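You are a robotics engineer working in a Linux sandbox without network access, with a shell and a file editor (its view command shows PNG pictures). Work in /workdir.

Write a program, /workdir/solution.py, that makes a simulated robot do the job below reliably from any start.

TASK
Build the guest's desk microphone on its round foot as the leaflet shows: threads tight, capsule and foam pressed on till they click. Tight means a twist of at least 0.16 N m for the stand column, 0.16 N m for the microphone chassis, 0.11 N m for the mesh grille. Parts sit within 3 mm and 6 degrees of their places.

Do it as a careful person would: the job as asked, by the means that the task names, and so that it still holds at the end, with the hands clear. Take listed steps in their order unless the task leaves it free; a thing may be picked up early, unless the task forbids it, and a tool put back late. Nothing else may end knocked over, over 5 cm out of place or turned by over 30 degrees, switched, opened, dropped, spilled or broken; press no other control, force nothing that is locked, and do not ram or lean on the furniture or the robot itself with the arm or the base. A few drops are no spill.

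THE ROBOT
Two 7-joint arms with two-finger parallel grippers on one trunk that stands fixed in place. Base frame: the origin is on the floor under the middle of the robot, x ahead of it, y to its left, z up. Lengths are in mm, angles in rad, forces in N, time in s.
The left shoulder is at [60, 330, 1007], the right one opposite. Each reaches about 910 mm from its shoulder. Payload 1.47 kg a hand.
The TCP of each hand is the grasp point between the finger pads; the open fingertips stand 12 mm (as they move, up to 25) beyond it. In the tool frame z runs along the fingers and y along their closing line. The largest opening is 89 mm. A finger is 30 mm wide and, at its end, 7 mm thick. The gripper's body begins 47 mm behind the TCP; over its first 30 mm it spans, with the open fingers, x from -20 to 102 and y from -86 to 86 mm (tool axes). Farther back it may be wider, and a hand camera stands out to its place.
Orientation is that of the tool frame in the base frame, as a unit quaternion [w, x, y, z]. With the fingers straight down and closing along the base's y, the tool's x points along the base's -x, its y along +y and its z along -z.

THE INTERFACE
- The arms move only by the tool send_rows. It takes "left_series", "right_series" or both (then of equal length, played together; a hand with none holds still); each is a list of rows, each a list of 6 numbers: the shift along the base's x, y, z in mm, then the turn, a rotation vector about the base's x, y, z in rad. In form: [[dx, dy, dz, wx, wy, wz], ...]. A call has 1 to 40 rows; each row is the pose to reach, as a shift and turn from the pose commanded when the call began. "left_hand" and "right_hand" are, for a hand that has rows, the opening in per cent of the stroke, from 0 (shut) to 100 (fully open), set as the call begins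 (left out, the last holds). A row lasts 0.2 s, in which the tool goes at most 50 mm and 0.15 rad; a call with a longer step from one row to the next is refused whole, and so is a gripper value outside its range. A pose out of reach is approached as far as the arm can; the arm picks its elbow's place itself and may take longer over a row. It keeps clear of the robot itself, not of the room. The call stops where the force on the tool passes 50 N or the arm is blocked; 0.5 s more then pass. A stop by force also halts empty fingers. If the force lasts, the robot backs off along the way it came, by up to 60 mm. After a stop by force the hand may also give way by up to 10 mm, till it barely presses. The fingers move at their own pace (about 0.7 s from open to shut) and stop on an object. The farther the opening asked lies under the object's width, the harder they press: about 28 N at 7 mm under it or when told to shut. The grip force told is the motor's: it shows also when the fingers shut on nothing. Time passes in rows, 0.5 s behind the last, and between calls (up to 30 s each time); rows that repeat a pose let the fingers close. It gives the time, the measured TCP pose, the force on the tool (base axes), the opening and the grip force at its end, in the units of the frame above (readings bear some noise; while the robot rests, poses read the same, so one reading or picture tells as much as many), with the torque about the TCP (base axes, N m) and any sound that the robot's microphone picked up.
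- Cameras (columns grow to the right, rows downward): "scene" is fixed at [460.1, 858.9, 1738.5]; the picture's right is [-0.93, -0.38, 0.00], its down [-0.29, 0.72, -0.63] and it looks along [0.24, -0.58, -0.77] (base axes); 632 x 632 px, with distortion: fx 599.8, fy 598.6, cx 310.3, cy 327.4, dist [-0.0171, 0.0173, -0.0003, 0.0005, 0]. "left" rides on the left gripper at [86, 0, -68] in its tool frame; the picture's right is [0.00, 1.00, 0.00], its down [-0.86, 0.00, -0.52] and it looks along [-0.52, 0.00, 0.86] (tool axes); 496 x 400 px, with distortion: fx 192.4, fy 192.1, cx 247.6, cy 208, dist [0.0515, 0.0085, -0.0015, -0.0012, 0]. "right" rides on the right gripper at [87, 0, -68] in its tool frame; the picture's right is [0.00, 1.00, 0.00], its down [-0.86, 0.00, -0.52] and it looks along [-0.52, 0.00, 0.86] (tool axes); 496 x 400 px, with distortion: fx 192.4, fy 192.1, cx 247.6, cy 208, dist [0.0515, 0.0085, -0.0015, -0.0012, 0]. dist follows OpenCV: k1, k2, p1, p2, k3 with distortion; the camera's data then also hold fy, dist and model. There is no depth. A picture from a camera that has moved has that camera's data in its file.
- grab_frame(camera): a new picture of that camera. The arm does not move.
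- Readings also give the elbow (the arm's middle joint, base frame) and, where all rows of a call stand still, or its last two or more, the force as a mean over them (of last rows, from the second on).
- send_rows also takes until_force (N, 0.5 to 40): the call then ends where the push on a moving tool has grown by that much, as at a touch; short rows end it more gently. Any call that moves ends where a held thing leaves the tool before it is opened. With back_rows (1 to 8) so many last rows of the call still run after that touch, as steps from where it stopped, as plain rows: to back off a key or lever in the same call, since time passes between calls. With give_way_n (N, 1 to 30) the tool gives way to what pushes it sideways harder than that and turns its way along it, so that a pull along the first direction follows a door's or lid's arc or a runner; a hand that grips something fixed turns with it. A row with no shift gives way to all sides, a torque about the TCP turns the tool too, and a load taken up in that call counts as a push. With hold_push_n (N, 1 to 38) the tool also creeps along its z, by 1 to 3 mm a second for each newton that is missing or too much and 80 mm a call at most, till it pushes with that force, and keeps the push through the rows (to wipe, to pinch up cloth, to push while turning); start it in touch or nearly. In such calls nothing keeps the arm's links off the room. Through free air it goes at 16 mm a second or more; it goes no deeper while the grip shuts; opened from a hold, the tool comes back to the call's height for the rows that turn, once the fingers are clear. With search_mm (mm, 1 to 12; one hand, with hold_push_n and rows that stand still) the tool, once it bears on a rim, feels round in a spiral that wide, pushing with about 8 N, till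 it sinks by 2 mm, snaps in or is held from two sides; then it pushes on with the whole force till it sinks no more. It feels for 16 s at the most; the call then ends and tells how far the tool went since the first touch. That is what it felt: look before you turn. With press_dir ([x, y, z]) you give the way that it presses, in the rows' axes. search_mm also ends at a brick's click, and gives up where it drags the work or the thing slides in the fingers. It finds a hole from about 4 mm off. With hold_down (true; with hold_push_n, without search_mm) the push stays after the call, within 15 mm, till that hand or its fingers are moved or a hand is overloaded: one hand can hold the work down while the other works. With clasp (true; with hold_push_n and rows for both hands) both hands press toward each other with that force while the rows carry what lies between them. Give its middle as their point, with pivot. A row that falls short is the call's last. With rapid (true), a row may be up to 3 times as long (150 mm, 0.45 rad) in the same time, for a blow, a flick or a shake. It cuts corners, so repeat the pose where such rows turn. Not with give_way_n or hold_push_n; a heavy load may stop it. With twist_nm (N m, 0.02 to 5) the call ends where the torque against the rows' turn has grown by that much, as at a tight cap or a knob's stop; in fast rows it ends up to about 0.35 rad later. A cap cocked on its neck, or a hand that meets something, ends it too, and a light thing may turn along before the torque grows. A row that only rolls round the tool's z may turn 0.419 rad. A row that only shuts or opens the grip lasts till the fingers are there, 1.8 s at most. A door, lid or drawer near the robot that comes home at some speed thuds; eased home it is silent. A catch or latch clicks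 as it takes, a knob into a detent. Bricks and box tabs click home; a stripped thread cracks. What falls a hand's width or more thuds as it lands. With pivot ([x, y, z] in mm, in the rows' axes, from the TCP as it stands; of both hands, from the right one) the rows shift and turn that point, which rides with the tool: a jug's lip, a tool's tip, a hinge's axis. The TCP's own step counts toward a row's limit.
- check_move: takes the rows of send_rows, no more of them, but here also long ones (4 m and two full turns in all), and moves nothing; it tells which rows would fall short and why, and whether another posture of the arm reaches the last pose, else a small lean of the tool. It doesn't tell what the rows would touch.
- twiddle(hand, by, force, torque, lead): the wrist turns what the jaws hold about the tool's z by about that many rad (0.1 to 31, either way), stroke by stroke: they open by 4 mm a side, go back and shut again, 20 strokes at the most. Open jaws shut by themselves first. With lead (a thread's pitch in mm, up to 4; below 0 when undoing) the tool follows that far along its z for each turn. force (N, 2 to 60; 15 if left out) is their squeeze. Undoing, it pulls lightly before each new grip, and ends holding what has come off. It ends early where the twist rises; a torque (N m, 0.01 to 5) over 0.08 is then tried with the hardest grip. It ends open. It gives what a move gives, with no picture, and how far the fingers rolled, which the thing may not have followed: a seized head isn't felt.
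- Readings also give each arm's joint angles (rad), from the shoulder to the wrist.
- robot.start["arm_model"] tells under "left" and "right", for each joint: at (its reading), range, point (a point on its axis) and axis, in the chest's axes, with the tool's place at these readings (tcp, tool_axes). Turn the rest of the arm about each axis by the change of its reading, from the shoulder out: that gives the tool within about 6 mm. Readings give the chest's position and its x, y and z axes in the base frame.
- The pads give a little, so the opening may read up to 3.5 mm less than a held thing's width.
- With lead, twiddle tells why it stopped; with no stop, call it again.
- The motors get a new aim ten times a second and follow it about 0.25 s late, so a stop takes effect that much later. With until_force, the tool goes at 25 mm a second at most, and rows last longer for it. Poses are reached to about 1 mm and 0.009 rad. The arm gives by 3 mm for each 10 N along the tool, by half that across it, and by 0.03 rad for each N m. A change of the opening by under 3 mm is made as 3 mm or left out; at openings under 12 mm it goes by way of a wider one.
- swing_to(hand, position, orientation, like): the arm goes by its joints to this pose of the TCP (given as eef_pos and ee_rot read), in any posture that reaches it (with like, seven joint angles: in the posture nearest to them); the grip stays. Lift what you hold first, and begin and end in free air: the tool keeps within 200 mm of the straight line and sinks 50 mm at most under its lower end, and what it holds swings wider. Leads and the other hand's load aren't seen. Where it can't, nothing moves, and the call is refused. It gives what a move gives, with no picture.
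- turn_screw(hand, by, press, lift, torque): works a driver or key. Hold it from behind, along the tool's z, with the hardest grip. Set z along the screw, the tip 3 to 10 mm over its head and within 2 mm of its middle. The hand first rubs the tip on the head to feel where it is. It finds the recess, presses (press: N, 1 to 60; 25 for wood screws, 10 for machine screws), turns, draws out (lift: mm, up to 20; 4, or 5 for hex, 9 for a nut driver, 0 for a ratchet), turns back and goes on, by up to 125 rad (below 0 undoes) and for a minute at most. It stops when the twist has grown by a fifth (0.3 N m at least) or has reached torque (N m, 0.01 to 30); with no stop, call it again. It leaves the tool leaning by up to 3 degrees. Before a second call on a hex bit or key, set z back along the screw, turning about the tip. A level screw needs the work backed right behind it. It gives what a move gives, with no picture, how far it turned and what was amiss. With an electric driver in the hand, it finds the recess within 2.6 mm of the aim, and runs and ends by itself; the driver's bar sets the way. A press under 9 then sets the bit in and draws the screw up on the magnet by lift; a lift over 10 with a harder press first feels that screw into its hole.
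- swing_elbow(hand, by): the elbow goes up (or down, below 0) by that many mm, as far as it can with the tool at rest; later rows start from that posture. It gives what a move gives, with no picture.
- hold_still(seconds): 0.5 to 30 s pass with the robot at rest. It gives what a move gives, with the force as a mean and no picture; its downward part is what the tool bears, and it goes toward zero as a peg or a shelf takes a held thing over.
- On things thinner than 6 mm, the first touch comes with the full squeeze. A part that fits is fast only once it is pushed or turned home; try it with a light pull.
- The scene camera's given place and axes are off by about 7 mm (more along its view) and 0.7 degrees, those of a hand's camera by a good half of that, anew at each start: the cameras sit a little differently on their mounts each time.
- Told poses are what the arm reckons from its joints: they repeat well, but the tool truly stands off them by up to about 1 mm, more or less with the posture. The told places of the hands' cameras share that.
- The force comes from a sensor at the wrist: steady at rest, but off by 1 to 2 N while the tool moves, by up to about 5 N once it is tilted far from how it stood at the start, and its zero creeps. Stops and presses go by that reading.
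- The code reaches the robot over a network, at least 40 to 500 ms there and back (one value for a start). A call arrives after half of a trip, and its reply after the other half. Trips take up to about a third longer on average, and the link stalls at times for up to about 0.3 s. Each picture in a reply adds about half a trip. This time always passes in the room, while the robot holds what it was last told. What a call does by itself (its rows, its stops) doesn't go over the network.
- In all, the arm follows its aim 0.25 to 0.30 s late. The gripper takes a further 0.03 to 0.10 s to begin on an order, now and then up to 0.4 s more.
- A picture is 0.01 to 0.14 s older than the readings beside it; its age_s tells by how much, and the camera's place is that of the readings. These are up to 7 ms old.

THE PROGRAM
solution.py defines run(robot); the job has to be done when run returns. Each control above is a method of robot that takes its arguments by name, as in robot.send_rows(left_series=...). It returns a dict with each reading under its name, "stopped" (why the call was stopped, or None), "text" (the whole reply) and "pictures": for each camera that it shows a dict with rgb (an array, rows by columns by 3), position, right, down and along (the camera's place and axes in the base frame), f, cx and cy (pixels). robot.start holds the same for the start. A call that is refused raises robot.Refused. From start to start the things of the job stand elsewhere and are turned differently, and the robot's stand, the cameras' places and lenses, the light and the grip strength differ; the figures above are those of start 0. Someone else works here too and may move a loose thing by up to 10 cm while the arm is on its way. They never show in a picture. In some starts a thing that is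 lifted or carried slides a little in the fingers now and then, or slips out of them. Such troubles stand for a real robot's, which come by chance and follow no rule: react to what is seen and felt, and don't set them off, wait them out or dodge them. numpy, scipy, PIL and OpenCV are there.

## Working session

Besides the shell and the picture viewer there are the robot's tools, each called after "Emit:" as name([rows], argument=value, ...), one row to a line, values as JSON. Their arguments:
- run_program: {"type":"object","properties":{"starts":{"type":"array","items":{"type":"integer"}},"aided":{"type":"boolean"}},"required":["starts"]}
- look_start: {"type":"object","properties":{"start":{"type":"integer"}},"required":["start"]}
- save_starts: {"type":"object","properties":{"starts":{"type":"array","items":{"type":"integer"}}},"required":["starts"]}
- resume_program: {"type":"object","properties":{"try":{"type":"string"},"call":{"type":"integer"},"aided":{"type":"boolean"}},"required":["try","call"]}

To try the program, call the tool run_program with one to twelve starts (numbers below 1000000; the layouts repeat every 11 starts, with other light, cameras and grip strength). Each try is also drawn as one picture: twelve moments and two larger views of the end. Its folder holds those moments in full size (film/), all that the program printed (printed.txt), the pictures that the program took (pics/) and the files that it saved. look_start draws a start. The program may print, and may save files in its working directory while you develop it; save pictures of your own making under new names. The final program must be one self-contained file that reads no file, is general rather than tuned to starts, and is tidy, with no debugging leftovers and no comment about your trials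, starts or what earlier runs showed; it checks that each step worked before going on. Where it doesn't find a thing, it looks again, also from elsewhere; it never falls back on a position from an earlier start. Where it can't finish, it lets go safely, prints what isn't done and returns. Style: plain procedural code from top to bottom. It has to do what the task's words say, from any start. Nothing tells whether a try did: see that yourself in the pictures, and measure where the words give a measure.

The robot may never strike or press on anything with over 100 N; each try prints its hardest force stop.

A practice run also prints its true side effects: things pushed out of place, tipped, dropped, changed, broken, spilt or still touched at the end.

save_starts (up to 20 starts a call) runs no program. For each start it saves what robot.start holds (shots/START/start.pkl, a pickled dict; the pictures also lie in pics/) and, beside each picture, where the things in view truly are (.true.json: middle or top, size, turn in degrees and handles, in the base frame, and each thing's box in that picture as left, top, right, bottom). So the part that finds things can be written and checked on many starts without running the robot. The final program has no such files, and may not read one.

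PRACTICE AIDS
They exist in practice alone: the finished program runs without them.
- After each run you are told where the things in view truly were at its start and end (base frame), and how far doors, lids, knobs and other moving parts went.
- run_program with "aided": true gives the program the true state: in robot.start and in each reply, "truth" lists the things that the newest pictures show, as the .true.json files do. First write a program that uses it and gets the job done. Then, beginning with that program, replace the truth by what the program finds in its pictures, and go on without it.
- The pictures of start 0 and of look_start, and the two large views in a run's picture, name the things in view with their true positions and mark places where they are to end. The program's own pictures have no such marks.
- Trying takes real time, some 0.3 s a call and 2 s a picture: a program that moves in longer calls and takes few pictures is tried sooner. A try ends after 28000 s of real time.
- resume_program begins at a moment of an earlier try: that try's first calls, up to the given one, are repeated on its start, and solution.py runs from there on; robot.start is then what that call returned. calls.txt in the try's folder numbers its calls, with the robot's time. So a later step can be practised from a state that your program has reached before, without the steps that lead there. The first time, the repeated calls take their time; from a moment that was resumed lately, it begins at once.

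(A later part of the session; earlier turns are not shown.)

```bash
cd /workdir; cat src/s.py
```

```text
# Getting ready

FINDING_ORDER = 'ring cube mount screen column foam sleeve capsule board grille chassis'.split()
SEEN = .1


def overview(hand, attempt):
    """Pictures of the hand's half of the desk from above, from other spots at each attempt."""
    views = []
    for x, y, pitch in (500, 380, .55), (400, 250, .75), (590, 270, .5), (560, 80, .55):
        move(hand, [x - 25 * attempt, (y + 30 * attempt) * SIDE[hand], 1035, 0, pitch], 89)
        views.append(picture(hand))
    return views


def map_parts(hand, views):
    """Finds the hand's parts on and round its tray, and tells whether it found them all."""
    turn, origin = state['trays'][hand]
    names = [name for name in FINDING_ORDER if PART[name]['hand'] == hand and name not in state['built']]
    for name in names:
        best, state['loose'][name] = 0, None
        for spots, least in (level_grid(156, 106, 4), SEEN / 2), (level_grid(300, 220, 5), SEEN):
            score, place = find_part(views, name, spots @ turn.T + origin)
            if score > max(best, least):
                best, state['loose'][name] = 1.5 * score, place
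            if score > 1.7 * SEEN:
                break
    return all(state['loose'][name] for name in names)


def survey(hand):
    """Finds the hand's tray, its parts and the foot."""
    for attempt in range(3):
        views = overview(hand, attempt)
        tray = find_tray(views, hand)
        if not tray:
            continue
        floor = FILLING['tray'] @ tray[0].T + tray[1]
        white = np.median(np.vstack([sample(view['smooth'], project(view, floor[in_sight(view, floor)])) for view in views]), 0)
        state['white'][hand] = white / white.mean()
        state['mount'][hand][:3] += camera(views[0])[0] @ UP * (DESK - tray[1][2])
        state['trays'][hand] = (tray[0], np.r_[tray[1][:2], DESK])
        state['far'] = max(origin[0] for _, origin in state['trays'].values()) + 135
        state['foot'] = find_foot(views[2:], [660, 0], 180) or state['foot']
        if (map_parts(hand, views) or attempt == 2) and (state['foot'] or hand == 'left'):
            return views
    raise Trouble('the foot or the %s tray is not to be seen' % hand)


def work_spot():
    """The spot straight in front of the foot at which both hands reach over the whole microphone."""
    spot = state['foot'][1][:2].copy()
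    while not all(reachable(hand, [*spot, z, outward(hand, spot), 0]) for hand, z in (('left', 950), ('right', 1035))):
        spot[0] -= 2
    return spot


def draw_foot_near(hand):
    """Slides the bare foot into reach by its stud."""
    for _ in range(4):
        stud, yaw = state['foot'][1], outward(hand, state['foot'][1])
        if stud[0] - work_spot()[0] < 7:
            return
        pitch = least_pitch(hand, [*stud[:2], 840], yaw)
        hold = np.r_[stud + (36 + 12 * pitch) * UP - 12 * tool_axes(yaw, pitch)[:, 2], yaw, pitch]
        travel(hand, moved(hold, 45 * UP), 50)
        state['foot'] = find_foot([picture(hand)], stud, 110) or state['foot']
        shift = state['foot'][1] - stud
        if np.linalg.norm(shift) < 12:
            move(hand, [moved(hold, shift + 35 * UP), moved(hold, shift)], step=10, until_force=8)
            grip(hand, 0)
            start = tcp(hand)
            if width(hand) > 4:
                nudge(hand, [work_spot()[0] - state['foot'][1][0] - 4, 0, 0], 10)
            grip(hand, 50)
            state['foot'] = (state['foot'][0], state['foot'][1] + (tcp(hand) - start) * [1, 1, 0])
            state['drawn'] += start[0] - tcp(hand)[0]
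            nudge(hand, 45 * UP)
    raise Trouble('the foot did not come into reach')


def calibrate(hand):
    """Measures how the camera sits on the hand by looking at the bare foot from all round."""
    for least in .6, .55, .45:
        spot = state['foot'][1]
        above = np.r_[spot[:2], 960, outward(hand, spot), 0]
        travel(hand, above, 80)
        views = [picture(hand)]
        state['foot'] = find_foot(views, spot, 110) or state['foot']
        if np.linalg.norm(state['foot'][1] - spot) > 20:
            draw_foot_near(hand)
            continue
        for shift, turn in (-130, 0), (0, 2.1), (0, -4.2), (120, 0):
            if shift:
                nudge(hand, shift * UP, 40)
            else:
                roll(hand, turn)
            views.append(picture(hand))
        place = fit_mount(views, SHAPE['foot'], state['foot'], things('foot'))
        if agreement(views, SHAPE['foot'], place, things('foot'))[0] > least:
            state['foot'] = place
            return
    raise Trouble('the %s camera does not show the foot clearly' % hand)


# Picking up

# The mount is held by spreading the fingers inside it, and the foam must stay round.
LIGHTLY_HELD = 'mount', 'foam'
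# The holding hand's camera sees these only edge-on.
FLAT = 'board', 'screen'


def held_place(hand):
    turn, origin = state['held']['place']
    return axes(hand) @ turn, tcp(hand) + axes(hand) @ origin


def edge_grip(hand, place):
    """The pose that takes the fallen board by its long edges, with the camera toward its upper end if the wrist allows."""
    way = place[0][:, 2]
    ahead = outward(hand, place[1])
    yaw, pitch = ahead + wrap(np.arctan2(way[1], way[0]) - ahead), np.arcsin(way[2])
    if abs(yaw - ahead) > 2.5:
        yaw, pitch = ahead + wrap(yaw + np.pi - ahead), -pitch
    return np.r_[place[1] + 35 * way - 17 * tool_axes(yaw, pitch)[:, 2], yaw, pitch]


def plan_grip(hand, name):
    """The gripping pose that has most room and least tilt."""
    part, place, plans = PART[name], state['loose'][name], []
    if lies(place):
        if clearance([edge_grip(hand, place)], hand_spheres(42), name, 'foot') < -4:
            raise Trouble('there is no room for the hand where it lies')
        return edge_grip(hand, place)
    yaws = np.arange(-3.2, 3.3, .2)
    if name in PERIOD:
        yaws = heading(place) + np.pi / 2 * (name == 'chassis') + PERIOD[name] * np.arange(-4, 5)
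    for yaw in yaws:
        for pitch in 0, .15, -.15, .3, -.3, .45:
            lean = tool_axes(yaw, pitch)[:, 2] + UP
            hold = np.r_[place[1] + place[0][:, 2] * (part['grip'] + 10 * abs(pitch)) - 12 * lean, yaw, pitch]
            top = moved(hold, 55 * UP)
            if reachable(hand, top):
                room = min(25, clearance([hold] + between(hold, top, 14, 1), hand_spheres(max(part['clear'], part['held'])), name))
                awkward = name in PERIOD and abs(yaw - outward(hand, state['foot'][1])) > 2.45
                plans.append((room - 3 * abs(yaw - pose(hand)[3]) - 60 * abs(pitch) - 8 * awkward, hold))
    if not plans:
        raise Trouble('it stands out of reach')
    return max(plans, key=lambda plan: plan[0])[1]


def aside(hand, above, opening):
    """A pose near this one that shows the same spot from another side: turned if there is room, else shifted."""
    turns = [above + [0, 0, 10, turn, 0] for turn in (1.3, -1.3)]
    shifts = [moved(above, 25 * UP + tool_axes(above[3]) @ [x, y, 0]) for x in (0, -30) for y in (40, -40)]
    return max(turns + shifts, key=lambda goal: min(22, clearance(between(above, goal, 15, .15), hand_spheres(opening)))
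               + 100 * reachable(hand, goal) + 5 * (goal[3] != above[3]) - .5 * abs(goal[3] - pose(hand)[3]))


def approach(hand, name):
    """Looks at the part from two sides, until it is where it was thought to be; gives the gripping pose."""
    part = PART[name]
    rise = (part['height'] + 38 - part['grip']) * UP
    for _ in range(4):
        expected, hold = state['loose'][name], plan_grip(hand, name)
        views = []
        for goal in aside(hand, moved(hold, rise), part['clear']), moved(hold, rise):
            travel(hand, goal, part['clear'])
            views.append(picture(hand))
            score, place = find_part(views, name, level_grid(120, 120, 3) + expected[1], expected)
            if score < SEEN:
                raise Trouble('it is no longer where it was seen')
            state['loose'][name] = place
            if np.linalg.norm(place[1] - expected[1]) > 12:
                break
        else:
            if lies(place):
                return edge_grip(hand, place)
            if name == 'board' or fit_score(views[1:], name, place, things(name)) > .6 * score:
                spin = wrap(heading(place) - heading(expected), PERIOD[name]) if name in PERIOD else 0
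                return hold + np.r_[place[1] - expected[1] + (place[0] - expected[0])[:, 2] * part['grip'], spin, 0]
    raise Trouble('it does not stay in one place')


def settle(hand, spot, offset=(0, 0, 0), near=.9):
    """Brings a point of the tool over the spot, against the arm's stickiness."""
    for gain in 1, .5, .5:
        error = (spot - tcp(hand) - axes(hand) @ offset) * [1, 1, 0]
        if np.linalg.norm(error) < near:
            break
        nudge(hand, error * gain * (1 - .3 / np.linalg.norm(error)))


def closed_on(hand, size):
    return max(size - 4.5, 1) < width(hand) < size + 5.5


def still_held(doubted):
    """Whether the part is still in the fingers. Of a lightly held one only a picture tells."""
    name, hand = state['held']['name'], state['held']['hand']
    if name not in LIGHTLY_HELD:
        return closed_on(hand, state['held']['size']) and squeeze(hand) > 2
    slides = np.outer(np.arange(-5, 20), axes(hand)[:, 2])
    return not doubted or coverage([picture(hand)], name, held_place(hand), (), slides).max() > .4


def take_hold(hand, name, place):
    """Shuts the fingers on the standing part at this place."""
    size = PART[name]['held']
    grip(hand, size if name in LIGHTLY_HELD else 0)
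    if not closed_on(hand, size):
        raise Trouble('the fingers did not close on it')
    spin = wrap(heading(place) - pose(hand)[3]) if name in PERIOD else 0
    if name != 'mount':
        spin -= wrap(spin, np.pi / 2)
    turn, origin = tool_axes(0, pose(hand)[4]).T @ turned(spin * UP), (place[1] - tcp(hand)) @ axes(hand) * [1, 0, 1]
    state['held'] = dict(name=name, hand=hand, size=size, source=pose(hand), place=(turn, origin), bias=None)
    state['loose'][name] = None
    if name not in FLAT:
        turn, seen = see_held(hand, picture(hand), (turn, origin))
        state['held'].update(place=(turn, np.r_[seen[:2], origin[2]]), bias=(seen - origin) * UP)


def see_held(hand, view, expected):
    """The place of the held part in the tool's axes, as the picture shows it."""
    name, place, others = state['held']['name'], (axes(hand) @ expected[0], tcp(hand) + axes(hand) @ expected[1]), things()
    across = name not in ('board', 'foam')
    slides = level_grid(4 * across, 14, .5)[:, [0, 2, 1]]
    shifts, spins = slides @ axes(hand).T, (0, -.05, .05, -.1, .1) if name in ('cube', 'mount', 'chassis') else [0]
    places = [shifted(place, turn=spin * UP) for spin in spins]
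    scores = np.array([agreement([view], SHAPE[name], p, others, shifts) + .3 * coverage([view], name, p, others, shifts)
                       - np.abs(slides) @ [.02, 0, .004] - .2 * abs(spin) for p, spin in zip(places, spins)])
    which, where = np.unravel_index(scores.argmax(), scores.shape)
    freedom = np.abs(expected[0].T) @ [.3 * across, .2 * (name == 'mount'), 3]
    turn, origin = refine([view], SHAPE[name], (places[which][0], place[1] + shifts[where]),
                          [*freedom, 0, 0, .03 * any(spins)], others, (2, 1.5, 1.5))
    if np.linalg.norm(origin - place[1]) > 12 or fit_score([view], name, (turn, origin), others) < SEEN / 2:
        raise Trouble('it does not sit well in the fingers')
    return axes(hand).T @ turn, (origin - tcp(hand)) @ axes(hand)


def look_at_held(hand, view):
    """Follows a part that has slid or turned in the fingers, against how it looked when it was gripped."""
    (turn, origin), bias = state['held']['place'], state['held']['bias']
    if bias is not None:
        turn, seen = see_held(hand, view, (turn, origin + bias))
        state['held']['place'] = turn, seen - bias


def descend(hand, hold):
    if move(hand, hold, step=5, until_force=6) and tcp(hand)[2] > hold[2] + 3:
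        raise Trouble('the fingers met something on the way down')
    settle(hand, hold[:3])


def free_spot(hand):
    """The spot on the hand's tray that is farthest from all parts."""
    turn, origin = state['trays'][hand]
    taken = np.array([place[1] for place in state['loose'].values() if place])
    return max(level_grid(100, 50, 10) @ turn.T + origin, key=lambda spot: np.linalg.norm(taken - spot, axis=1).min())


def pick_up_fallen_board(hand, hold):
    """Takes the board by its edges and swings the hand level, so that the contacts point down; tells whether it did.

    The fingers close gently, or they would ride over it. If it lies badly, it is only shifted or turned round."""
    (turn, origin), room = state['loose']['board'], (free_spot(hand) - hold[:3]) * [1, 1, 0]
    move(hand, moved(hold, 25 * UP), 42)
    move(hand, hold, step=1.5, until_force=3)
    nudge(hand, -1.5 * UP)
    for opening in 33, 29.5:
        grip(hand, opening)
    if squeeze(hand) < 2:
        nudge(hand, 30 * room / np.linalg.norm(room), 3, until_force=12)
        nudge(hand, 30 * UP)
        return False
    place = np.round(axes(hand).T @ turn), ((origin - tcp(hand)) @ axes(hand) * [1, 0, 1]).clip(None, [50, 0, 23])
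    state['loose']['board'], state['held'] = None, dict(name='board', hand=hand, size=31, source=pose(hand), place=place, bias=None)
    move(hand, moved(hold, 30 * UP), step=10)
    if place[0][0, 2] < 0:
        travel(hand, np.r_[tcp(hand) + room, hold[3] - 2.5 * np.sign(hold[3] - outward(hand, hold)), 0])
        nudge(hand, -45 * UP, 2, until_force=3)
        state['loose']['board'] = held_place(hand)
        let_go(hand, 'board')
        nudge(hand, 30 * UP)
        return False
    for pitch in 0, np.pi / 2:
        travel(hand, np.r_[hold[:2] + room[:2], 950, wrap(heading(seat('board')) + np.pi / 2, np.pi), pitch])
    return True


def pick_up(hand, name):
    for _ in range(4):
        hold = approach(hand, name)
        if not lies(state['loose'][name]):
            move(hand, np.r_[hold[:2], tcp(hand)[2] - 8, hold[3:]])
            descend(hand, hold)
            take_hold(hand, name, state['loose'][name])
            move(hand, moved(pose(hand), 48 * UP), step=10)
            if name in LIGHTLY_HELD:
                look_at_held(hand, picture(hand))
            return
        if pick_up_fallen_board(hand, hold):
            return
    raise Trouble('it cannot be taken as it lies')


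# Fitting

# For each thread: the twist that counts as tight, the twist that it is turned to, and the push on it meanwhile.
# The push holds the foot still, and squeezes the ring so that the column stays tight under the later parts.
THREAD = dict(column=(.16, .25, 8), chassis=(.16, .33, 3), grille=(.11, .24, 3))
THREAD_TURN = 6 * np.pi
CLICKING = 'capsule', 'foam'
# Tightening the chassis carries it, and the mount under it, this far beyond whole turns.
LEAD = dict(mount=.055, chassis=.35)
< truncated lines 320-395 >
...r'])


def regrip(hand, name, back):
    """Takes a new, upright grip on a part that sits on its thread, with the wrist turned back.

    Gives the twist and the push that the free hand read meanwhile."""
    state['held'] = None
    grip(hand, PART[name]['held'] + 14)
    if abs(pose(hand)[4]) > .03:
        move(hand, np.r_[seat(name)[1][:2], PART[name]['touch'] + PART[name]['grip'], pose(hand)[3], 0])
    roll(hand, back)
    settle(hand, seat(name)[1])
    twist = np.mean([send(hand, [np.zeros(6)])[hand + '_torque'][2] for _ in range(1 if back else 4)])
    free = twist, push(hand)
    grip(hand, 0)
    if abs(width(hand) - PART[name]['held']) > 4:
        raise Trouble('the fingers lost it on the thread')
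    return free


def wrist_room(hand, name, needed):
    """Makes room for the wrist to turn on, and gives it. The chassis can be gripped anew only after half a turn."""
    ahead = outward(hand, seat(name)[1])
    if pose(hand)[3] - needed < ahead - 2.6:
        regrip(hand, name, np.pi if name == 'chassis' else ahead + 2.4 - pose(hand)[3])
    return pose(hand)[3] - ahead + 2.6


def run_down(hand, name, step):
    """Turns the part down its thread in long strokes, till shortly before it tightens."""
    if abs(pose(hand)[4]) > .03:
        regrip(hand, name, 0)
    left, lead = THREAD_TURN - .25, (PART[name]['touch'] - PART[name]['seat']) / THREAD_TURN
    while left > .05:
        stroke = min(left, wrist_room(hand, name, min(left, 1)))
        if roll(hand, -stroke, lead * stroke, step, twist_nm=.2):
            break
        left -= stroke


def tighten(hand, name):
    """Turns the part on in small steps, until the wrist feels a twist well over the one that counts as tight."""
    tight, wanted, bearing = THREAD[name]
    wrist_room(hand, name, 1.6 if name == 'column' else 1)
    free_twist, free_push = regrip(hand, name, 0)
    for _ in range(5):
        if abs(push(hand) - free_push - bearing) > 1.5:
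            nudge(hand, (push(hand) - free_push - bearing) / 2.5 * UP)
    felt = [0.] * 12
    for _ in range(120):
        wrist_room(hand, name, .1)
        roll(hand, -.08 if max(felt[-2:]) < .05 else -.025)
        felt.append(state['reply'][hand + '_torque'][2] - free_twist)
        if np.mean(felt[-3:]) > wanted or np.mean(felt[-12:]) > tight + .04:
            print('The %s is tight at %.2f N m.' % (name, np.mean(felt[-3:])))
            return
    raise Trouble('the thread does not tighten')


def press(hand):
    """Presses straight down, a little harder each time, until it clicks."""
    free = push(hand)
    for _ in range(15):
        if not state['clicked'] and push(hand) - free < 32:
            nudge(hand, -2 * UP, 1)
    nudge(hand, max(0, push(hand) - free) / 1.5 * UP)


def over_work(name):
    """The height of the TCP at which the empty fingers clear the work, with this part on it."""
    return max(PART[n]['seat'] + PART[n]['height'] for n in state['built'] + [name]) + 36


def press_home(hand, name):
    """Presses with the fingertips on a part that has not clicked yet, or has come out of its click."""
    top = seat(name)[1] + PART[name]['height'] * UP
    yaw = outward(hand, top)
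    pitch = least_pitch(hand, top + 38 * UP, yaw)
    for _ in range(2):
        if not state['clicked']:
            travel(hand, np.r_[top + 14 * UP - tool_axes(yaw, pitch) @ [-12 * (pitch > 0), 0, 24], yaw, pitch], 12)
            nudge(hand, -28 * UP, 2, until_force=3)
            press(hand)
            nudge(hand, 16 * UP)
    if not state['clicked']:
        raise Trouble('the %s did not click' % name)


def look_at_seat(hand, name):
    """Where the part is seen on the work, or None. The board is looked at from the side of its face."""
    if name == 'board':
        ahead = outward(hand, seat(name)[1])
        travel(hand, [*seat(name)[1][:2], tcp(hand)[2] + 5, ahead + wrap(heading(seat(name)) + np.pi / 2 - ahead, np.pi), 0])
    views, others = [picture(hand)], things(name)
    look_at_work(views, (SHAPE[name], seat(name)))
    spins = np.arange(-.75, .76, .05) if name in ('cube', 'mount') else np.arange(-1.55, 1.56, .1) if name == 'chassis' else [0]
    place = best_place(views, name, [shifted(seat(name), turn=spin * UP) for spin in spins], np.outer(np.arange(-1, 40), UP), others)
    place = refine(views, SHAPE[name], place, [.5, .5, 2, 0, 0, .05 * any(spins)], others)
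    return place if fit_score(views, name, place, others) > SEEN else None


def sits(name, place):
    """Whether a part is seen in its seat. A tight thread or a click tells the height better than a picture does."""
    spin = wrap(heading(place) - heading(seat(name)) - LEAD.get(name, 0)) if name in ('cube', 'mount') else 0
    return place[1][2] < PART[name]['seat'] + (9 if name in (*THREAD, *CLICKING, *FLAT) else 4) and abs(spin) < .065


def take_again(hand, name, place):
    """Grips a part that lies on the work."""
    ahead = outward(hand, place[1])
    yaw = ahead + wrap(heading(place) + np.pi / 2 * (name == 'chassis') - ahead, PERIOD.get(name, .01))
    hold = np.r_[place[1] + PART[name]['grip'] * UP, yaw, 0]
    move(hand, np.r_[hold[:2], tcp(hand)[2], hold[3:]], PART[name]['clear'])
    descend(hand, hold)
    take_hold(hand, name, place)


def fit_part(hand, name, place):
    """Fits a part from where it stands, or from the place on the work where it lies already, and checks it."""
    state['clicked'] = bool(place) and state['clicked']
    if not place:
        pick_up(hand, name)
        bring_over(hand, name)
    elif name in THREAD or not sits(name, place):
        take_again(hand, name, place)
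    on_thread = place and name in THREAD and place[1][2] < PART[name]['entered']
    if state['held'] and not on_thread and not lower(hand, name):
        raise Trouble('it does not go into its place')
    if name in THREAD:
        state['held'] = None
        run_down(hand, name, .1 if place else .39)
        tighten(hand, name)
    elif name == 'capsule' and state['held']:
        press(hand)
    let_go(hand, name)
    nudge(hand, max(0, over_work(name) - tcp(hand)[2]) * UP)
    if name in CLICKING:
        press_home(hand, name)
    place = look_at_seat(hand, name)
    if not place or not sits(name, place):
        raise Trouble('it is not seen in its seat')
    if name == 'chassis':
        state['spin']['chassis'] = state['spin']['board'] = wrap(heading(place) - heading(state['foot']), np.pi)


# The pop screen

def push_foot_back():
    """Slides the microphone back to where the foot stood, with two fingertips on its rim."""
    turn, spot = state['foot']
    hand = 'right' if spot[1] > -10 else 'left'
    behind = np.r_[spot + [-112, 0, 27.5], -np.pi * SIDE[hand], -.35]
    travel(hand, moved(behind, [-30, 0, 40]), 60)
    move(hand, behind, step=10)
    nudge(hand, [state['drawn'] + 22, 0, 0], 5, until_force=30)
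    state.update(foot=(turn, spot + [tcp(hand)[0] - behind[0] - 22, 0, 0]), drawn=0)
    nudge(hand, [-40, 0, 10])
    withdraw(hand)


def look_at_socket(hand, yaw):
    travel(hand, np.r_[seat('screen')[1] + turned(yaw * UP) @ [-125, 0, 80], yaw, .7], 60)
    return picture(hand)


def pinch_pose(place, pitch):
    """The pose that pinches the top of the screen's disc, so that it hangs straight."""
    yaw = wrap(heading(place) + np.pi / 2, np.pi)
    pitch -= place[0][:, 2] @ tool_axes(yaw)[:, 0]
    return np.r_[place[1] + 190 * place[0][:, 2] - 31 * tool_axes(yaw, pitch)[:, 2], yaw, pitch]


def pick_up_screen(hand, pitch):
    for _ in range(3):
        expected, views = state['loose']['screen'], []
        for x, y, z, yaw, tilt in (-100, 110, 230, -.6, .65), (-100, 15, 255, 0, .55):
            travel(hand, np.r_[expected[1] + [x, y, z], yaw, tilt], 60)
            views.append(picture(hand))
        score, place = find_part(views, 'screen', level_grid(120, 120, 3) + expected[1])
        if score < SEEN:
            raise Trouble('it is no longer where it was seen')
        state['loose']['screen'] = place
        if np.linalg.norm(place[1] - expected[1]) < 15:
            break
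    hold = moved(pinch_pose(place, pitch), 133 * (UP - place[0][:, 2]))
    move(hand, moved(hold, -50 * tool_axes(*hold[3:])[:, 2]), 40)
    descend(hand, hold)
    take_hold(hand, 'screen', place)
    nudge(hand, 55 * UP, 5)


def look_at_plug(hand, other):
    """The holding hand cannot see the plug, so the other one looks at it and at the socket from two sides."""
    place = state['loose']['screen'] = held_place(hand)
    views = [look_at_socket(other, yaw) for yaw in sorted((.7, 1.5), key=lambda a: abs(a - pose(other)[3]))]
    state['loose']['screen'] = None
    look_at_work(views, (SHAPE['screen'], place))
    disc = place[1] + 200 * place[0][:, 2]
    shifts = np.vstack([level_grid(20, 20, 1) + z * UP for z in range(-9, 10)])
    plug = place[1] + shifts[agreement(views, SHAPE['screen'][:2], place, things(), shifts).argmax()]
    swing = turned(np.cross(place[0][:, 2], disc - plug) / 200)
    turn, origin = refine(views, SHAPE['screen'], (swing @ place[0], plug), [2, 2, 2, .01, .01, .02], things())
    state['held']['place'] = axes(hand).T @ turn, (origin - tcp(hand)) @ axes(hand)


def plug_in(hand, other):
    """Carries the screen round the near side of the microphone and sets its plug into the socket."""
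    goal, turn = placing_pose(hand, PART['screen']['mouth'] + 17), state['foot'][0]
    move(hand, [moved(goal, turn @ shift) for shift in ((-115, -88, 0), (-20, -88, 0), (12, -60, 0), (2, 0, 0))], step=15)
    for attempt in range(6):
        look_at_plug(hand, other)
        near = np.linalg.norm((held_place(hand)[1] - seat('screen')[1])[:2]) < 4
        move(hand, placing_pose(hand, PART['screen']['mouth'] + 10), step=5)
        if near or attempt > 1:
            if lower(hand, 'screen'):
                return
            nudge(hand, 8 * UP)
    raise Trouble('its plug does not go into the socket')


def look_at_screen(hand, other):
    """Backs off from the disc, and sees with both cameras how it leans in its socket."""
    nudge(hand, -60 * axes(hand)[:, 2])
    nudge(hand, tool_axes(pose(hand)[3]) @ [-60, 0, 30])
    views, lean = [picture(hand), picture(other)], np.zeros(3)
    for axis in 1, 0, 1:
        leans = np.tile(lean, (31, 1))
        leans[:, axis] = np.linspace(-.06, .06, 31)
        lean = max(leans, key=lambda turn: agreement(views, SHAPE['screen'][1:], shifted(seat('screen'), turn=turn), things())[0])
    place, heights = shifted(seat('screen'), turn=lean), np.outer(np.arange(-3, 25), UP)
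    scores = agreement(views, SHAPE['screen'][1:], place, things(), heights)
    if scores.max() < .2 or heights[scores.argmax(), 2] > 4:
        raise Trouble('it is not seen in its socket')
    return place


def fit_screen(hand, other):
    """Fits the screen on the microphone at its own place, and sets it upright in the play of its socket."""
    if state['drawn'] > 15:
        push_foot_back()
    look_at_work([look_at_socket(other, 1.5)])
    pitch = least_pitch(hand, seat('screen')[1] + [-12, 0, 255], 0, (.45, .55, .65, .75))
    pick_up_screen(hand, pitch)
    plug_in(hand, other)
    upright = pinch_pose(seat('screen'), pitch)
    for attempt in range(6):
        state['held'] = None
        send(hand, np.zeros((6, 6)), 12.5)
        let_go(hand, 'screen')
        place = look_at_screen(hand, other)
        if np.linalg.norm(place[0][:2, 2]) < .019 or attempt == 5:
            return
        hold = pinch_pose(place, pitch)
        move(hand, moved(hold, -55 * axes(hand)[:, 2]), 19)
        descend(hand, hold)
        grip(hand, 0)
        move(hand, [moved(upright, 3 * UP), moved(upright, -UP)], step=2)


# The whole job

def free_hand(hand):
    """Sets down what the hand still holds where it was taken, and lifts the empty fingers clear."""
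    if state['held'] and state['held']['hand'] == hand:
        name, source = state['held']['name'], state['held']['source']
        if np.linalg.norm(tcp(hand)[:2] - source[:2]) > 10:
            nudge(hand, max(0, carrying_level(name) - held_place(hand)[1][2]) * UP, 5, until_force=12)
            travel(hand, moved(source, 48 * UP))
        move(hand, moved(source, -5 * UP), step=4, until_force=4)
        let_go(hand, name)
    elif squeeze(hand) > 1:
        grip(hand, width(hand) + 12)
    nudge(hand, np.clip(1030 - tcp(hand)[2], 1, 60) * UP)


def find_again(hand, name, attempt):
    """Looks for a part anew, from other spots at each attempt. Gives its place if it lies on the work, else None."""
    spot = seat(name)[1]
    if name != 'screen' and (attempt > 1 or np.linalg.norm((tcp(hand) - spot)[:2]) < 60):
        yaw = outward(hand, spot) + attempt % 3 - 1
        travel(hand, [*spot[:2], min(over_work(name) + 25, 1035), yaw, 0], PART[name]['clear'])
        place = look_at_seat(hand, name)
        if place:
            return place
    withdraw(hand)
    unfold(hand)
    map_parts(hand, overview(hand, (attempt - 1) % 3))
    if not state['loose'][name]:
        raise Trouble('it is not to be seen standing anywhere')
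    return None


def fit(name):
    """Fits one part, beginning anew after each trouble."""
    hand = PART[name]['hand']
    for attempt in range(8):
        try:
            if attempt:
                free_hand(hand)
            place = find_again(hand, name, attempt) if attempt or not state['loose'][name] else None
            if name == 'screen':
                fit_screen(hand, 'right')
            else:
                fit_part(hand, name, place)
            state['built'].append(name)
            return
        except Trouble as trouble:
            print('The %s: %s.' % (name, trouble))
    raise Trouble('the %s could not be fitted' % name)


def build():
    for hand in SIDE:
        unfold(hand)
    views = {'left': survey('left')}
    withdraw('left')
    views['right'] = survey('right')
    draw_foot_near('right')
    calibrate('right')
    withdraw('right')
    calibrate('left')
    for hand in SIDE:
        map_parts(hand, views[hand])
    working = 'left'
    for name, part in PART.items():
        if part['hand'] != working:
            withdraw(working)
            working = part['hand']
        fit(name)
    withdraw(working)
    press_home('right', 'foam')


def run(robot):
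    state.update(robot=robot, reply=robot.start, foot=None, drawn=0., trays={}, far=2000., loose={}, held=None, built=[],
                 spin={}, clicked=False, mount={hand: np.zeros(6) for hand in SIDE}, white={hand: np.ones(3) for hand in SIDE})
    try:
        build()
        print('The microphone is built.')
    except (Trouble, robot.Refused) as trouble:
        print('Stopped: %s. Not fitted: %s.' % (trouble, ', '.join(name for name in PART if name not in state['built']) or 'nothing'))
    for hand in SIDE:
        try:
            free_hand(hand)
            withdraw(hand)
        except (Trouble, robot.Refused) as trouble:
            print('The %s hand could not be taken back: %s.' % (hand, trouble))
```

```bash
cd /workdir; sed -n 318,397p src/s.py
```

```text
# Tightening the chassis carries it, and the mount under it, this far beyond whole turns.
LEAD = dict(mount=.055, chassis=.35)


def look_at_work(views, *occluders):
    """Finds the foot anew, with what is fixed on it."""
    rigid = [name for name in state['built'] if name in ('ring', 'column', 'chassis', 'capsule', 'grille')]
    solids = SHAPE['foot'] + [dict(solid, at=solid['at'] + (PART[name]['seat'] - DESK) * UP)
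                              for name in rigid for solid in SHAPE[name] if 'radii' in solid]
    others, covers = things('foot', *rigid) + list(occluders), things('foot') + list(occluders)
    for shifts in level_grid(5, 5, 1), level_grid(110, 110, 2.5):
        shift = shifts[agreement(views, solids, state['foot'], others, shifts).argmax()]
        places = [shifted((state['foot'][0], state['foot'][1] + shift), turn=spin * UP) for spin in np.r_[0, -.8:.81:.05]]
        place = places[np.argmax([fit_score(views, 'socket', p, covers) + .2 * (p is places[0]) for p in places])]
        place = refine(views, solids, place, [2, 2, 0, 0, 0, .01], others)
        if agreement(views, solids, place, others)[0] > .3:
            state['foot'] = place
            return
    raise Trouble('the foot is not to be seen')


def placing_pose(hand, level):
    """The pose that holds the part over its seat, rightly turned, with its underside at this level."""
    name, (turn, origin), yaw = state['held']['name'], state['held']['place'], pose(hand)[3]
    target, pitch = seat(name), np.arctan2(turn[0, 2], -turn[2, 2])
    ahead = outward(hand, target[1])
    if name in PERIOD:
        wanted = heading(target) + LEAD.get(name, 0)
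        yaw += wrap(wanted - heading(held_place(hand)), PERIOD[name])
        yaw -= PERIOD[name] * np.sign(yaw - ahead) * (abs(yaw - ahead) > 2.6)
    else:
        yaw = ahead + np.clip(yaw - ahead, -1, 1 if abs(pitch) > .05 else 2.4)
    return np.r_[np.r_[target[1][:2], level] - tool_axes(yaw, pitch) @ origin, yaw, pitch]


def carrying_level(name):
    """The level at which a part's underside passes over the work."""
    return max(PART[name]['mouth'], 884 * (name == 'chassis')) + 16


def bring_over(hand, name):
    """Carries the part over its seat and lines it up by what the camera shows of both. A level hand sees too little."""
    level = carrying_level(name)
    travel(hand, placing_pose(hand, level))
    for _ in range(3 if pose(hand)[4] < 1 else 0):
        view = picture(hand)
        look_at_held(hand, view)
        look_at_work([view], (SHAPE[name], held_place(hand)))
        goal = placing_pose(hand, level)
        near = np.linalg.norm(goal[:2] - tcp(hand)[:2]) < 4
        move(hand, goal, step=20)
        if near:
            break


def lower(hand, name):
    """Lowers the part until it rests, feeling round for the way in where it meets a rim; tells whether it went in."""
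    part, spot = PART[name], seat(name)[1]
    probes = [(0, 0, 0)] * 2 + [(r * np.cos(a), r * np.sin(a), 0) for r, count in ((1.1, 6), (2.3, 10))
                                for a in pose(hand)[3] + np.arange(count) * 2 * np.pi / count]
    move(hand, placing_pose(hand, part['mouth'] + 4), step=5, until_force=4)
    for probe in probes:
        settle(hand, spot + probe, state['held']['place'][1], .5)
        for level, step in (part['touch'] + 6, 4), (part['touch'] - 5 * (name != 'board'), 1.5):
            depth = held_place(hand)[1][2] - level
            if depth > 0 and nudge(hand, -depth * UP, step, until_force=4):
                break
        if held_place(hand)[1][2] > part['entered'] and name not in FLAT and not any(probe):
            look_at_held(hand, picture(hand))
        if held_place(hand)[1][2] <= part['entered']:
            return True
        nudge(hand, 5 * UP)
    return False


def let_go(hand, name):
    state['held'] = None
    grip(hand, PART[name]['clear'])
```

```bash
cd /workdir; cat src/m.py
```

```text
"""Builds the guest's desk microphone on its round foot.

Lengths are in mm and angles in rad. A hand's pose is (x, y, z, yaw, pitch). A thing's place is
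(axes, origin), with the origin in the middle of its underside.
"""
import re

import cv2
import numpy as np
from scipy.spatial.transform import Rotation

SIDE = {'left': 1, 'right': -1}
SHOULDER = {hand: np.array([60., 330. * side, 1007.]) for hand, side in SIDE.items()}
DESK, TRAY, FOOT_TOP = 750., 754., 770.
UP = np.array([0., 0., 1.])

# The parts in the leaflet's order. 'grip' is the TCP's height over the part's underside, 'held' and 'clear' are
# the openings on the part and off it. The underside meets the work at 'mouth', is known to have gone in below
# 'entered', comes to rest at 'touch' and ends at 'seat'.
COLUMNS = 'hand radius height grip held clear mouth entered touch seat'.split()
PART = {name: dict(zip(COLUMNS, row)) for name, row in dict(
    ring=('left', 21, 10, 25, 40, 62, 795, 783, 770, 770),
    column=('left', 12, 82, 58, 24, 50, 795, 789, 784, 780),
    cube=('left', 37, 36, 44, 52, 76, 862, 792, 780, 780),
    mount=('left', 50, 42, 49, 36, 14, 862, 852, 842, 842),
    chassis=('right', 24, 88, 76, 39, 62, 862, 857.5, 853, 850),
    board=('right', 17, 54, 64, 2.3, 50, 938, 926, 905, 876),
    sleeve=('right', 24, 64, 61, 48, 70, 938, 873, 870, 870),
    capsule=('right', 18, 30, 42, 31.5, 56, 941, 935.5, 933, 932),
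    grille=('right', 24, 50, 38, 47.5, 70, 962, 940.5, 937, 934),
    foam=('right', 30, 54, 41, 54, 82, 984, 975, 940, 940),
    screen=('left', 38, 228, 215, 9, 17, 792, 778, 770, 770)).items()}

state = {}


class Trouble(Exception):
    """A step did not go as it should."""


# Shapes

def turned(vector):
    return cv2.Rodrigues(np.asarray(vector, float))[0]


def wrap(angle, period=2 * np.pi):
    return (angle + period / 2) % period - period / 2


def drum(radius, bottom, top, bore=0., top_radius=None, at=(0, 0, 0), turn=(0, 0, 0)):
    return dict(radii=(radius, top_radius or radius), bore=bore, low=np.array([-1e3, -1e3, bottom]),
                high=np.array([1e3, 1e3, top]), at=np.array(at, float), turn=turned(turn))


def block(low, high, yaw=0.):
    return dict(low=np.minimum(low, high) * 1., high=np.maximum(low, high) * 1., at=np.zeros(3), turn=turned((0, 0, yaw)))


QUARTERS = np.arange(4) * np.pi / 2
CORDS = [block((21, 19 * side, 35.5), (41, 22 * side, 38.5), a + .448 * side) for a in QUARTERS for side in (1, -1)]
SHAPE = dict(
    tray=[block((-160, -110, 0), (160, 110, 8))],
    foot=[drum(78, 0, 16), drum(78, 16, 20, top_radius=73.2), drum(4.3, 20, 44.5), block((53, -10.4, 20), (67.2, 10.4, 39.5))],
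    ring=[drum(20.8, 0, 10, bore=5.3)],
    column=[drum(11.4, 0, 62.7), drum(4, 62.7, 81.7)],
    cube=[block((-26, -26, 0), (26, 26, 36)), drum(12.8, 0, 36)],
    mount=[drum(50, 30, 42, bore=46.3), drum(28.5, 33.5, 41, bore=26), drum(13.4, 0, 9), *CORDS,
           *[block((13.4, -3.8, 0), (50, 3.8, 3), a) for a in QUARTERS + np.pi / 4],
           *[block((47, -3.8, 3), (50, 3.8, 30), a) for a in QUARTERS + np.pi / 4]],
    chassis=[drum(24, 0, 20), drum(20.7, 20, 26), *[block((13.6, -5.5, 26), (19.3, 5.5, 85), a) for a in (0, np.pi)]],
    board=[block((-15.5, -1, 0), (15.5, 1, 54))],
    sleeve=[drum(24, 0, 63.5, bore=21)],
    capsule=[drum(18.2, 6, 14.3), drum(15.8, 14.3, 29)],
    grille=[drum(23.7, 0, 7), drum(23.3, 7, 45.3), drum(23.3, 45.3, 49.5, top_radius=21)],
    foam=[drum(29.2, 0, 46.5)],
    screen=[block((-3, -5, 0), (3, 5, 22)), drum(6.7, 22, 50), drum(3, 50, 152),
            drum(38, -4.5, 4.5, at=(0, 0, 190), turn=(0, np.pi / 2, 0))])
SHAPE['socket'] = SHAPE['foot'][3:]


def standing(x, y, yaw=0., level=TRAY):
    return turned((0, 0, yaw)), np.array([x, y, level], float)


def shifted(place, shift=(0, 0, 0), turn=(0, 0, 0)):
    """A place moved and turned in its own axes."""
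    return place[0] @ turned(turn), place[1] + place[0] @ shift


def heading(place):
    return np.arctan2(place[0][1, 0], place[0][0, 0])


def seat(name):
    """Where a part belongs."""
    return shifted(state['foot'], (60 * (name == 'screen'), 0, PART[name]['seat'] - DESK), state['spin'].get(name, 0) * UP)


def things(*skipped):
    """The shapes and places of what is known to stand on the desk."""
    places = {'foot': state['foot'], **state['loose'], **{name: seat(name) for name in state['built']}}
    return [(SHAPE[name], place) for name, place in places.items() if place and name not in skipped]


def distance(solids, place, points):
    """How near the nearest of the points comes to a thing."""
    gaps = []
    for solid in solids:
        local = ((points - place[1]) @ place[0] - solid['at']) @ solid['turn']
        beyond = np.maximum(solid['low'] - local, local - solid['high'])
        if 'radii' in solid:
            beyond[..., 0] = np.hypot(local[..., 0], local[..., 1]) - max(solid['radii'])
        gaps.append((beyond.clip(0) ** 2).sum(-1))
    return np.sqrt(np.min(gaps, 0))


# Moving

def tool_axes(yaw, pitch=0.):
    """Fingers down, the camera toward yaw, the fingers swung toward the camera's side by pitch."""
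    c, s, cp, sp = np.cos(yaw), np.sin(yaw), np.cos(pitch), np.sin(pitch)
    return np.array([[c * cp, s, c * sp], [s * cp, -c, s * sp], [sp, 0, -cp]])


def tcp(hand):
    return np.array(state['reply'][hand + '_eef_pos'], float)


def axes(hand):
    return Rotation.from_quat(np.roll(state['reply'][hand + '_ee_rot'], -1)).as_matrix()


def width(hand):
    return state['reply'][hand + '_grip_width']


def squeeze(hand):
    return state['reply'][hand + '_grasp_force']


def push(hand):
    return state['reply'][hand + '_ft_force'][2]


def fingertip(opening):
    """How far the fingertips stand beyond the TCP."""
    return np.interp(opening, [0, 30, 48, 59, 75, 89], [24.5, 24, 22.8, 21, 17, 12])


def outward(hand, spot):
    return np.arctan2(spot[1] - SHOULDER[hand][1], spot[0] - SHOULDER[hand][0])


def pose(hand):
    spot, turn = tcp(hand), axes(hand)
    ahead = outward(hand, spot)
    yaw = ahead + wrap(np.arctan2(turn[0, 1], -turn[1, 1]) - ahead)
    return np.r_[spot, yaw, np.arctan2(turn[2, 0], -turn[2, 2])]


def moved(goal, shift):
    return np.r_[goal[:3] + shift, goal[3:]]


def reachable(hand, goal, stretch=637., twist=2.65):
    along = tool_axes(*goal[3:])[:, 2]
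    wrist = np.asarray(goal[:3]) - 247 * along - SHOULDER[hand]
    axial = wrist @ along
    return (np.hypot(axial, np.linalg.norm(wrist - axial * along) - 76) < stretch
            and abs(goal[3] - outward(hand, goal)) < twist)


def least_pitch(hand, spot, yaw, pitches=(0, .15, .3, .45, .6)):
    return next((pitch for pitch in pitches if reachable(hand, [*spot, yaw, pitch])), pitches[-1])


def send(hand, rows, opening=None, **options):
    """Sends rows; a stop that was not asked for is a trouble."""
    asked = bool(options)
    if opening is not None:
        options[hand + '_hand'] = float(np.clip(opening / .89, 0, 100))
    options[hand + '_series'] = np.asarray(rows, float).tolist()
    reply = state['reply'] = state['robot'].send_rows(**options)
    for sound in re.findall('snap|click|pop', ' '.join(re.findall('heard:.*', reply['text']))):
        state['clicked'] = sound != 'pop'
    slipped = 'left the tool' in (reply['stopped'] or '')
    if state['held'] and not still_held(slipped):
        let_go(state['held']['hand'], state['held']['name'])
        raise Trouble('it slipped out of the fingers')
    if reply['stopped'] and not asked and not slipped:
        raise Trouble(reply['stopped'])
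    if 'out of reach' in reply['text']:
        raise Trouble('the arm fell short of its goal')
    return reply


def between(start, goals, step, turn):
    poses = []
    for goal in np.atleast_2d(np.asarray(goals, float)):
        change = goal - start
        count = int(np.ceil(max(1e-3, np.linalg.norm(change[:3]) / step, np.linalg.norm(change[3:]) / turn)))
        poses += [start + change * (k + 1) / count for k in range(count)]
        start = goal
    return poses


def move(hand, goals, opening=None, step=40., **options):
    """Goes through the poses in straight lines, and tells whether it was stopped."""
    poses = between(pose(hand), goals, step, .135)
    for _ in range(12):
        rows = [np.zeros(6)]
        for goal in between(pose(hand), poses[:38], 48, .14)[:40]:
            turn = Rotation.from_matrix(tool_axes(*goal[3:]) @ axes(hand).T).as_rotvec()
            if np.linalg.norm(turn - rows[-1][3:]) > np.pi:
                turn *= 1 - 2 * np.pi / np.linalg.norm(turn)
            rows.append(np.r_[goal[:3] - tcp(hand), turn])
        stopped = send(hand, rows[1:], opening, **options)['stopped']
        if stopped and 'left the tool' not in stopped:
            return True
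        reached = np.linalg.norm((poses[:38] - pose(hand)) * [1, 1, 1, 100, 100], axis=1).argmin()
        poses = poses[reached if stopped else 38:]
        if not poses:
            return False
    raise Trouble('the move is stopped again and again')


def nudge(hand, shift, step=15., **options):
    """Shifts the commanded pose, and tells whether it was stopped."""
    count = min(40, int(np.linalg.norm(shift) // step) + 1)
    return bool(send(hand, np.outer(np.arange(1, count + 1) / count, np.r_[shift, 0, 0, 0]), **options)['stopped'])


def grip(hand, opening):
    send(hand, [np.zeros(6)], opening)


def roll(hand, angle, sink=0., step=.39, **options):
    """Turns the upright hand about its own axis, anticlockwise seen from above, and tells whether it was stopped."""
    count = int(abs(angle) // step) + 1
    return bool(send(hand, np.outer(np.arange(1, count + 1) / count, [0, 0, -sink, 0, 0, angle]), **options)['stopped'])


def hand_spheres(opening):
    """The hand as spheres in its own axes: x, y, z, radius."""
    spheres = [(60, 0, -85, 18), (95, 0, -82, 19), (-42, 0, -100, 20), (0, 0, -190, 42), (0, 0, -240, 45)]
    for side in (1, -1):
        spheres += [(x, side * (opening / 2 + 5), z, 7) for x in (-9, 9) for z in (17, 2, -13)]
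        spheres += [(0, side * (opening / 2 + 18), -30, 15), (0, side * (38 + .42 * opening), -58, 16),
                    (0, side * 20, -68, 24), (0, side * 24, -100, 30), (0, side * 16, -145, 38)]
    return np.array(spheres, float)


def clearance(poses, spheres, *skipped):
    """The least gap, over these poses, to the known things and to all that stands behind the trays."""
    centres = np.array([p[:3] + spheres[:, :3] @ tool_axes(*p[3:]).T for p in poses])
    behind = np.hypot((state['far'] - centres[..., 0]).clip(0), (centres[..., 2] - 930).clip(0))
    gaps = [behind] + [distance(solids, place, centres) for solids, place in things(*skipped)]
    return (np.min(gaps, 0) - spheres[:, 3]).min()


def route(hand, goal, spheres):
    """The shortest of some simple ways to a pose that keeps clear of the things; else the clearest."""
    start, ways = pose(hand), []
    for level in [start[2], start[2] + 30, *np.arange(goal[2], 1080, 30)]:
        first, last = np.r_[start[:2], level, start[3:]], np.r_[goal[:2], level, goal[3:]]
        ways += [[last], [first, last]]
        for lane in min(start[0], goal[0]) - np.array([0, 50, 100, 160]):
            ways.append([first, np.r_[lane, first[1:]], np.r_[lane, last[1:]], last])
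            ways.append([np.r_[lane, first[1:]], np.r_[lane, last[1:]], last])
    ways = [[b for a, b in zip([start] + way, way + [goal]) if np.abs(a - b).max() > .01] or [goal] for way in ways]
    ways = [way for way in ways if all(reachable(hand, p, 645, 2.9) for p in way[:-1])] + [[goal]]
    ways.sort(key=lambda way: len(between(start, way, 10, .035)))
    wanted = min(20., clearance([start, goal], spheres) - 1)
    gaps = []
    for way in ways:
        gaps.append(clearance(between(start, way, 15, .14), spheres))
        if gaps[-1] >= wanted:
            break
    return ways[np.argmax(gaps)]


def unfold(hand):
    """Raises the hand and brings the arm into its working posture."""
    x, y, z, yaw, pitch = pose(hand)
    move(hand, [min(x, 430), y, max(z, 1060), yaw, pitch])
    turn = np.roll(Rotation.from_matrix(tool_axes(0, .35)).as_quat(), 1)
    state['reply'] = state['robot'].swing_to(hand=hand, position=[500., 370. * SIDE[hand], 1060.],
                                             orientation=turn.tolist(), like=[0, -.4, 0, 2., 0, 1.9, 0])


def travel(hand, goal, opening=None):
    """Goes to a pose, round the things in the way. A level hand comes upright by its joints, lest the wrist flip."""
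    if pose(hand)[4] > 1 > goal[4]:
        unfold(hand)
    spheres = hand_spheres(max(opening or 0, width(hand)))
    if state['held'] and state['held']['hand'] == hand:
        part, (turn, origin) = PART[state['held']['name']], state['held']['place']
        rim = [(part['radius'] * np.cos(a), part['radius'] * np.sin(a), z) for a in np.arange(12) * np.pi / 6 for z in (0, part['height'])]
        spheres = np.r_[spheres, np.c_[rim @ turn.T + origin, np.full(24, 2)]]
    move(hand, route(hand, np.asarray(goal, float), spheres), opening, 25 if state['held'] else 40)


def withdraw(hand):
    travel(hand, [430, 330 * SIDE[hand], 1000, 0, .2])
```

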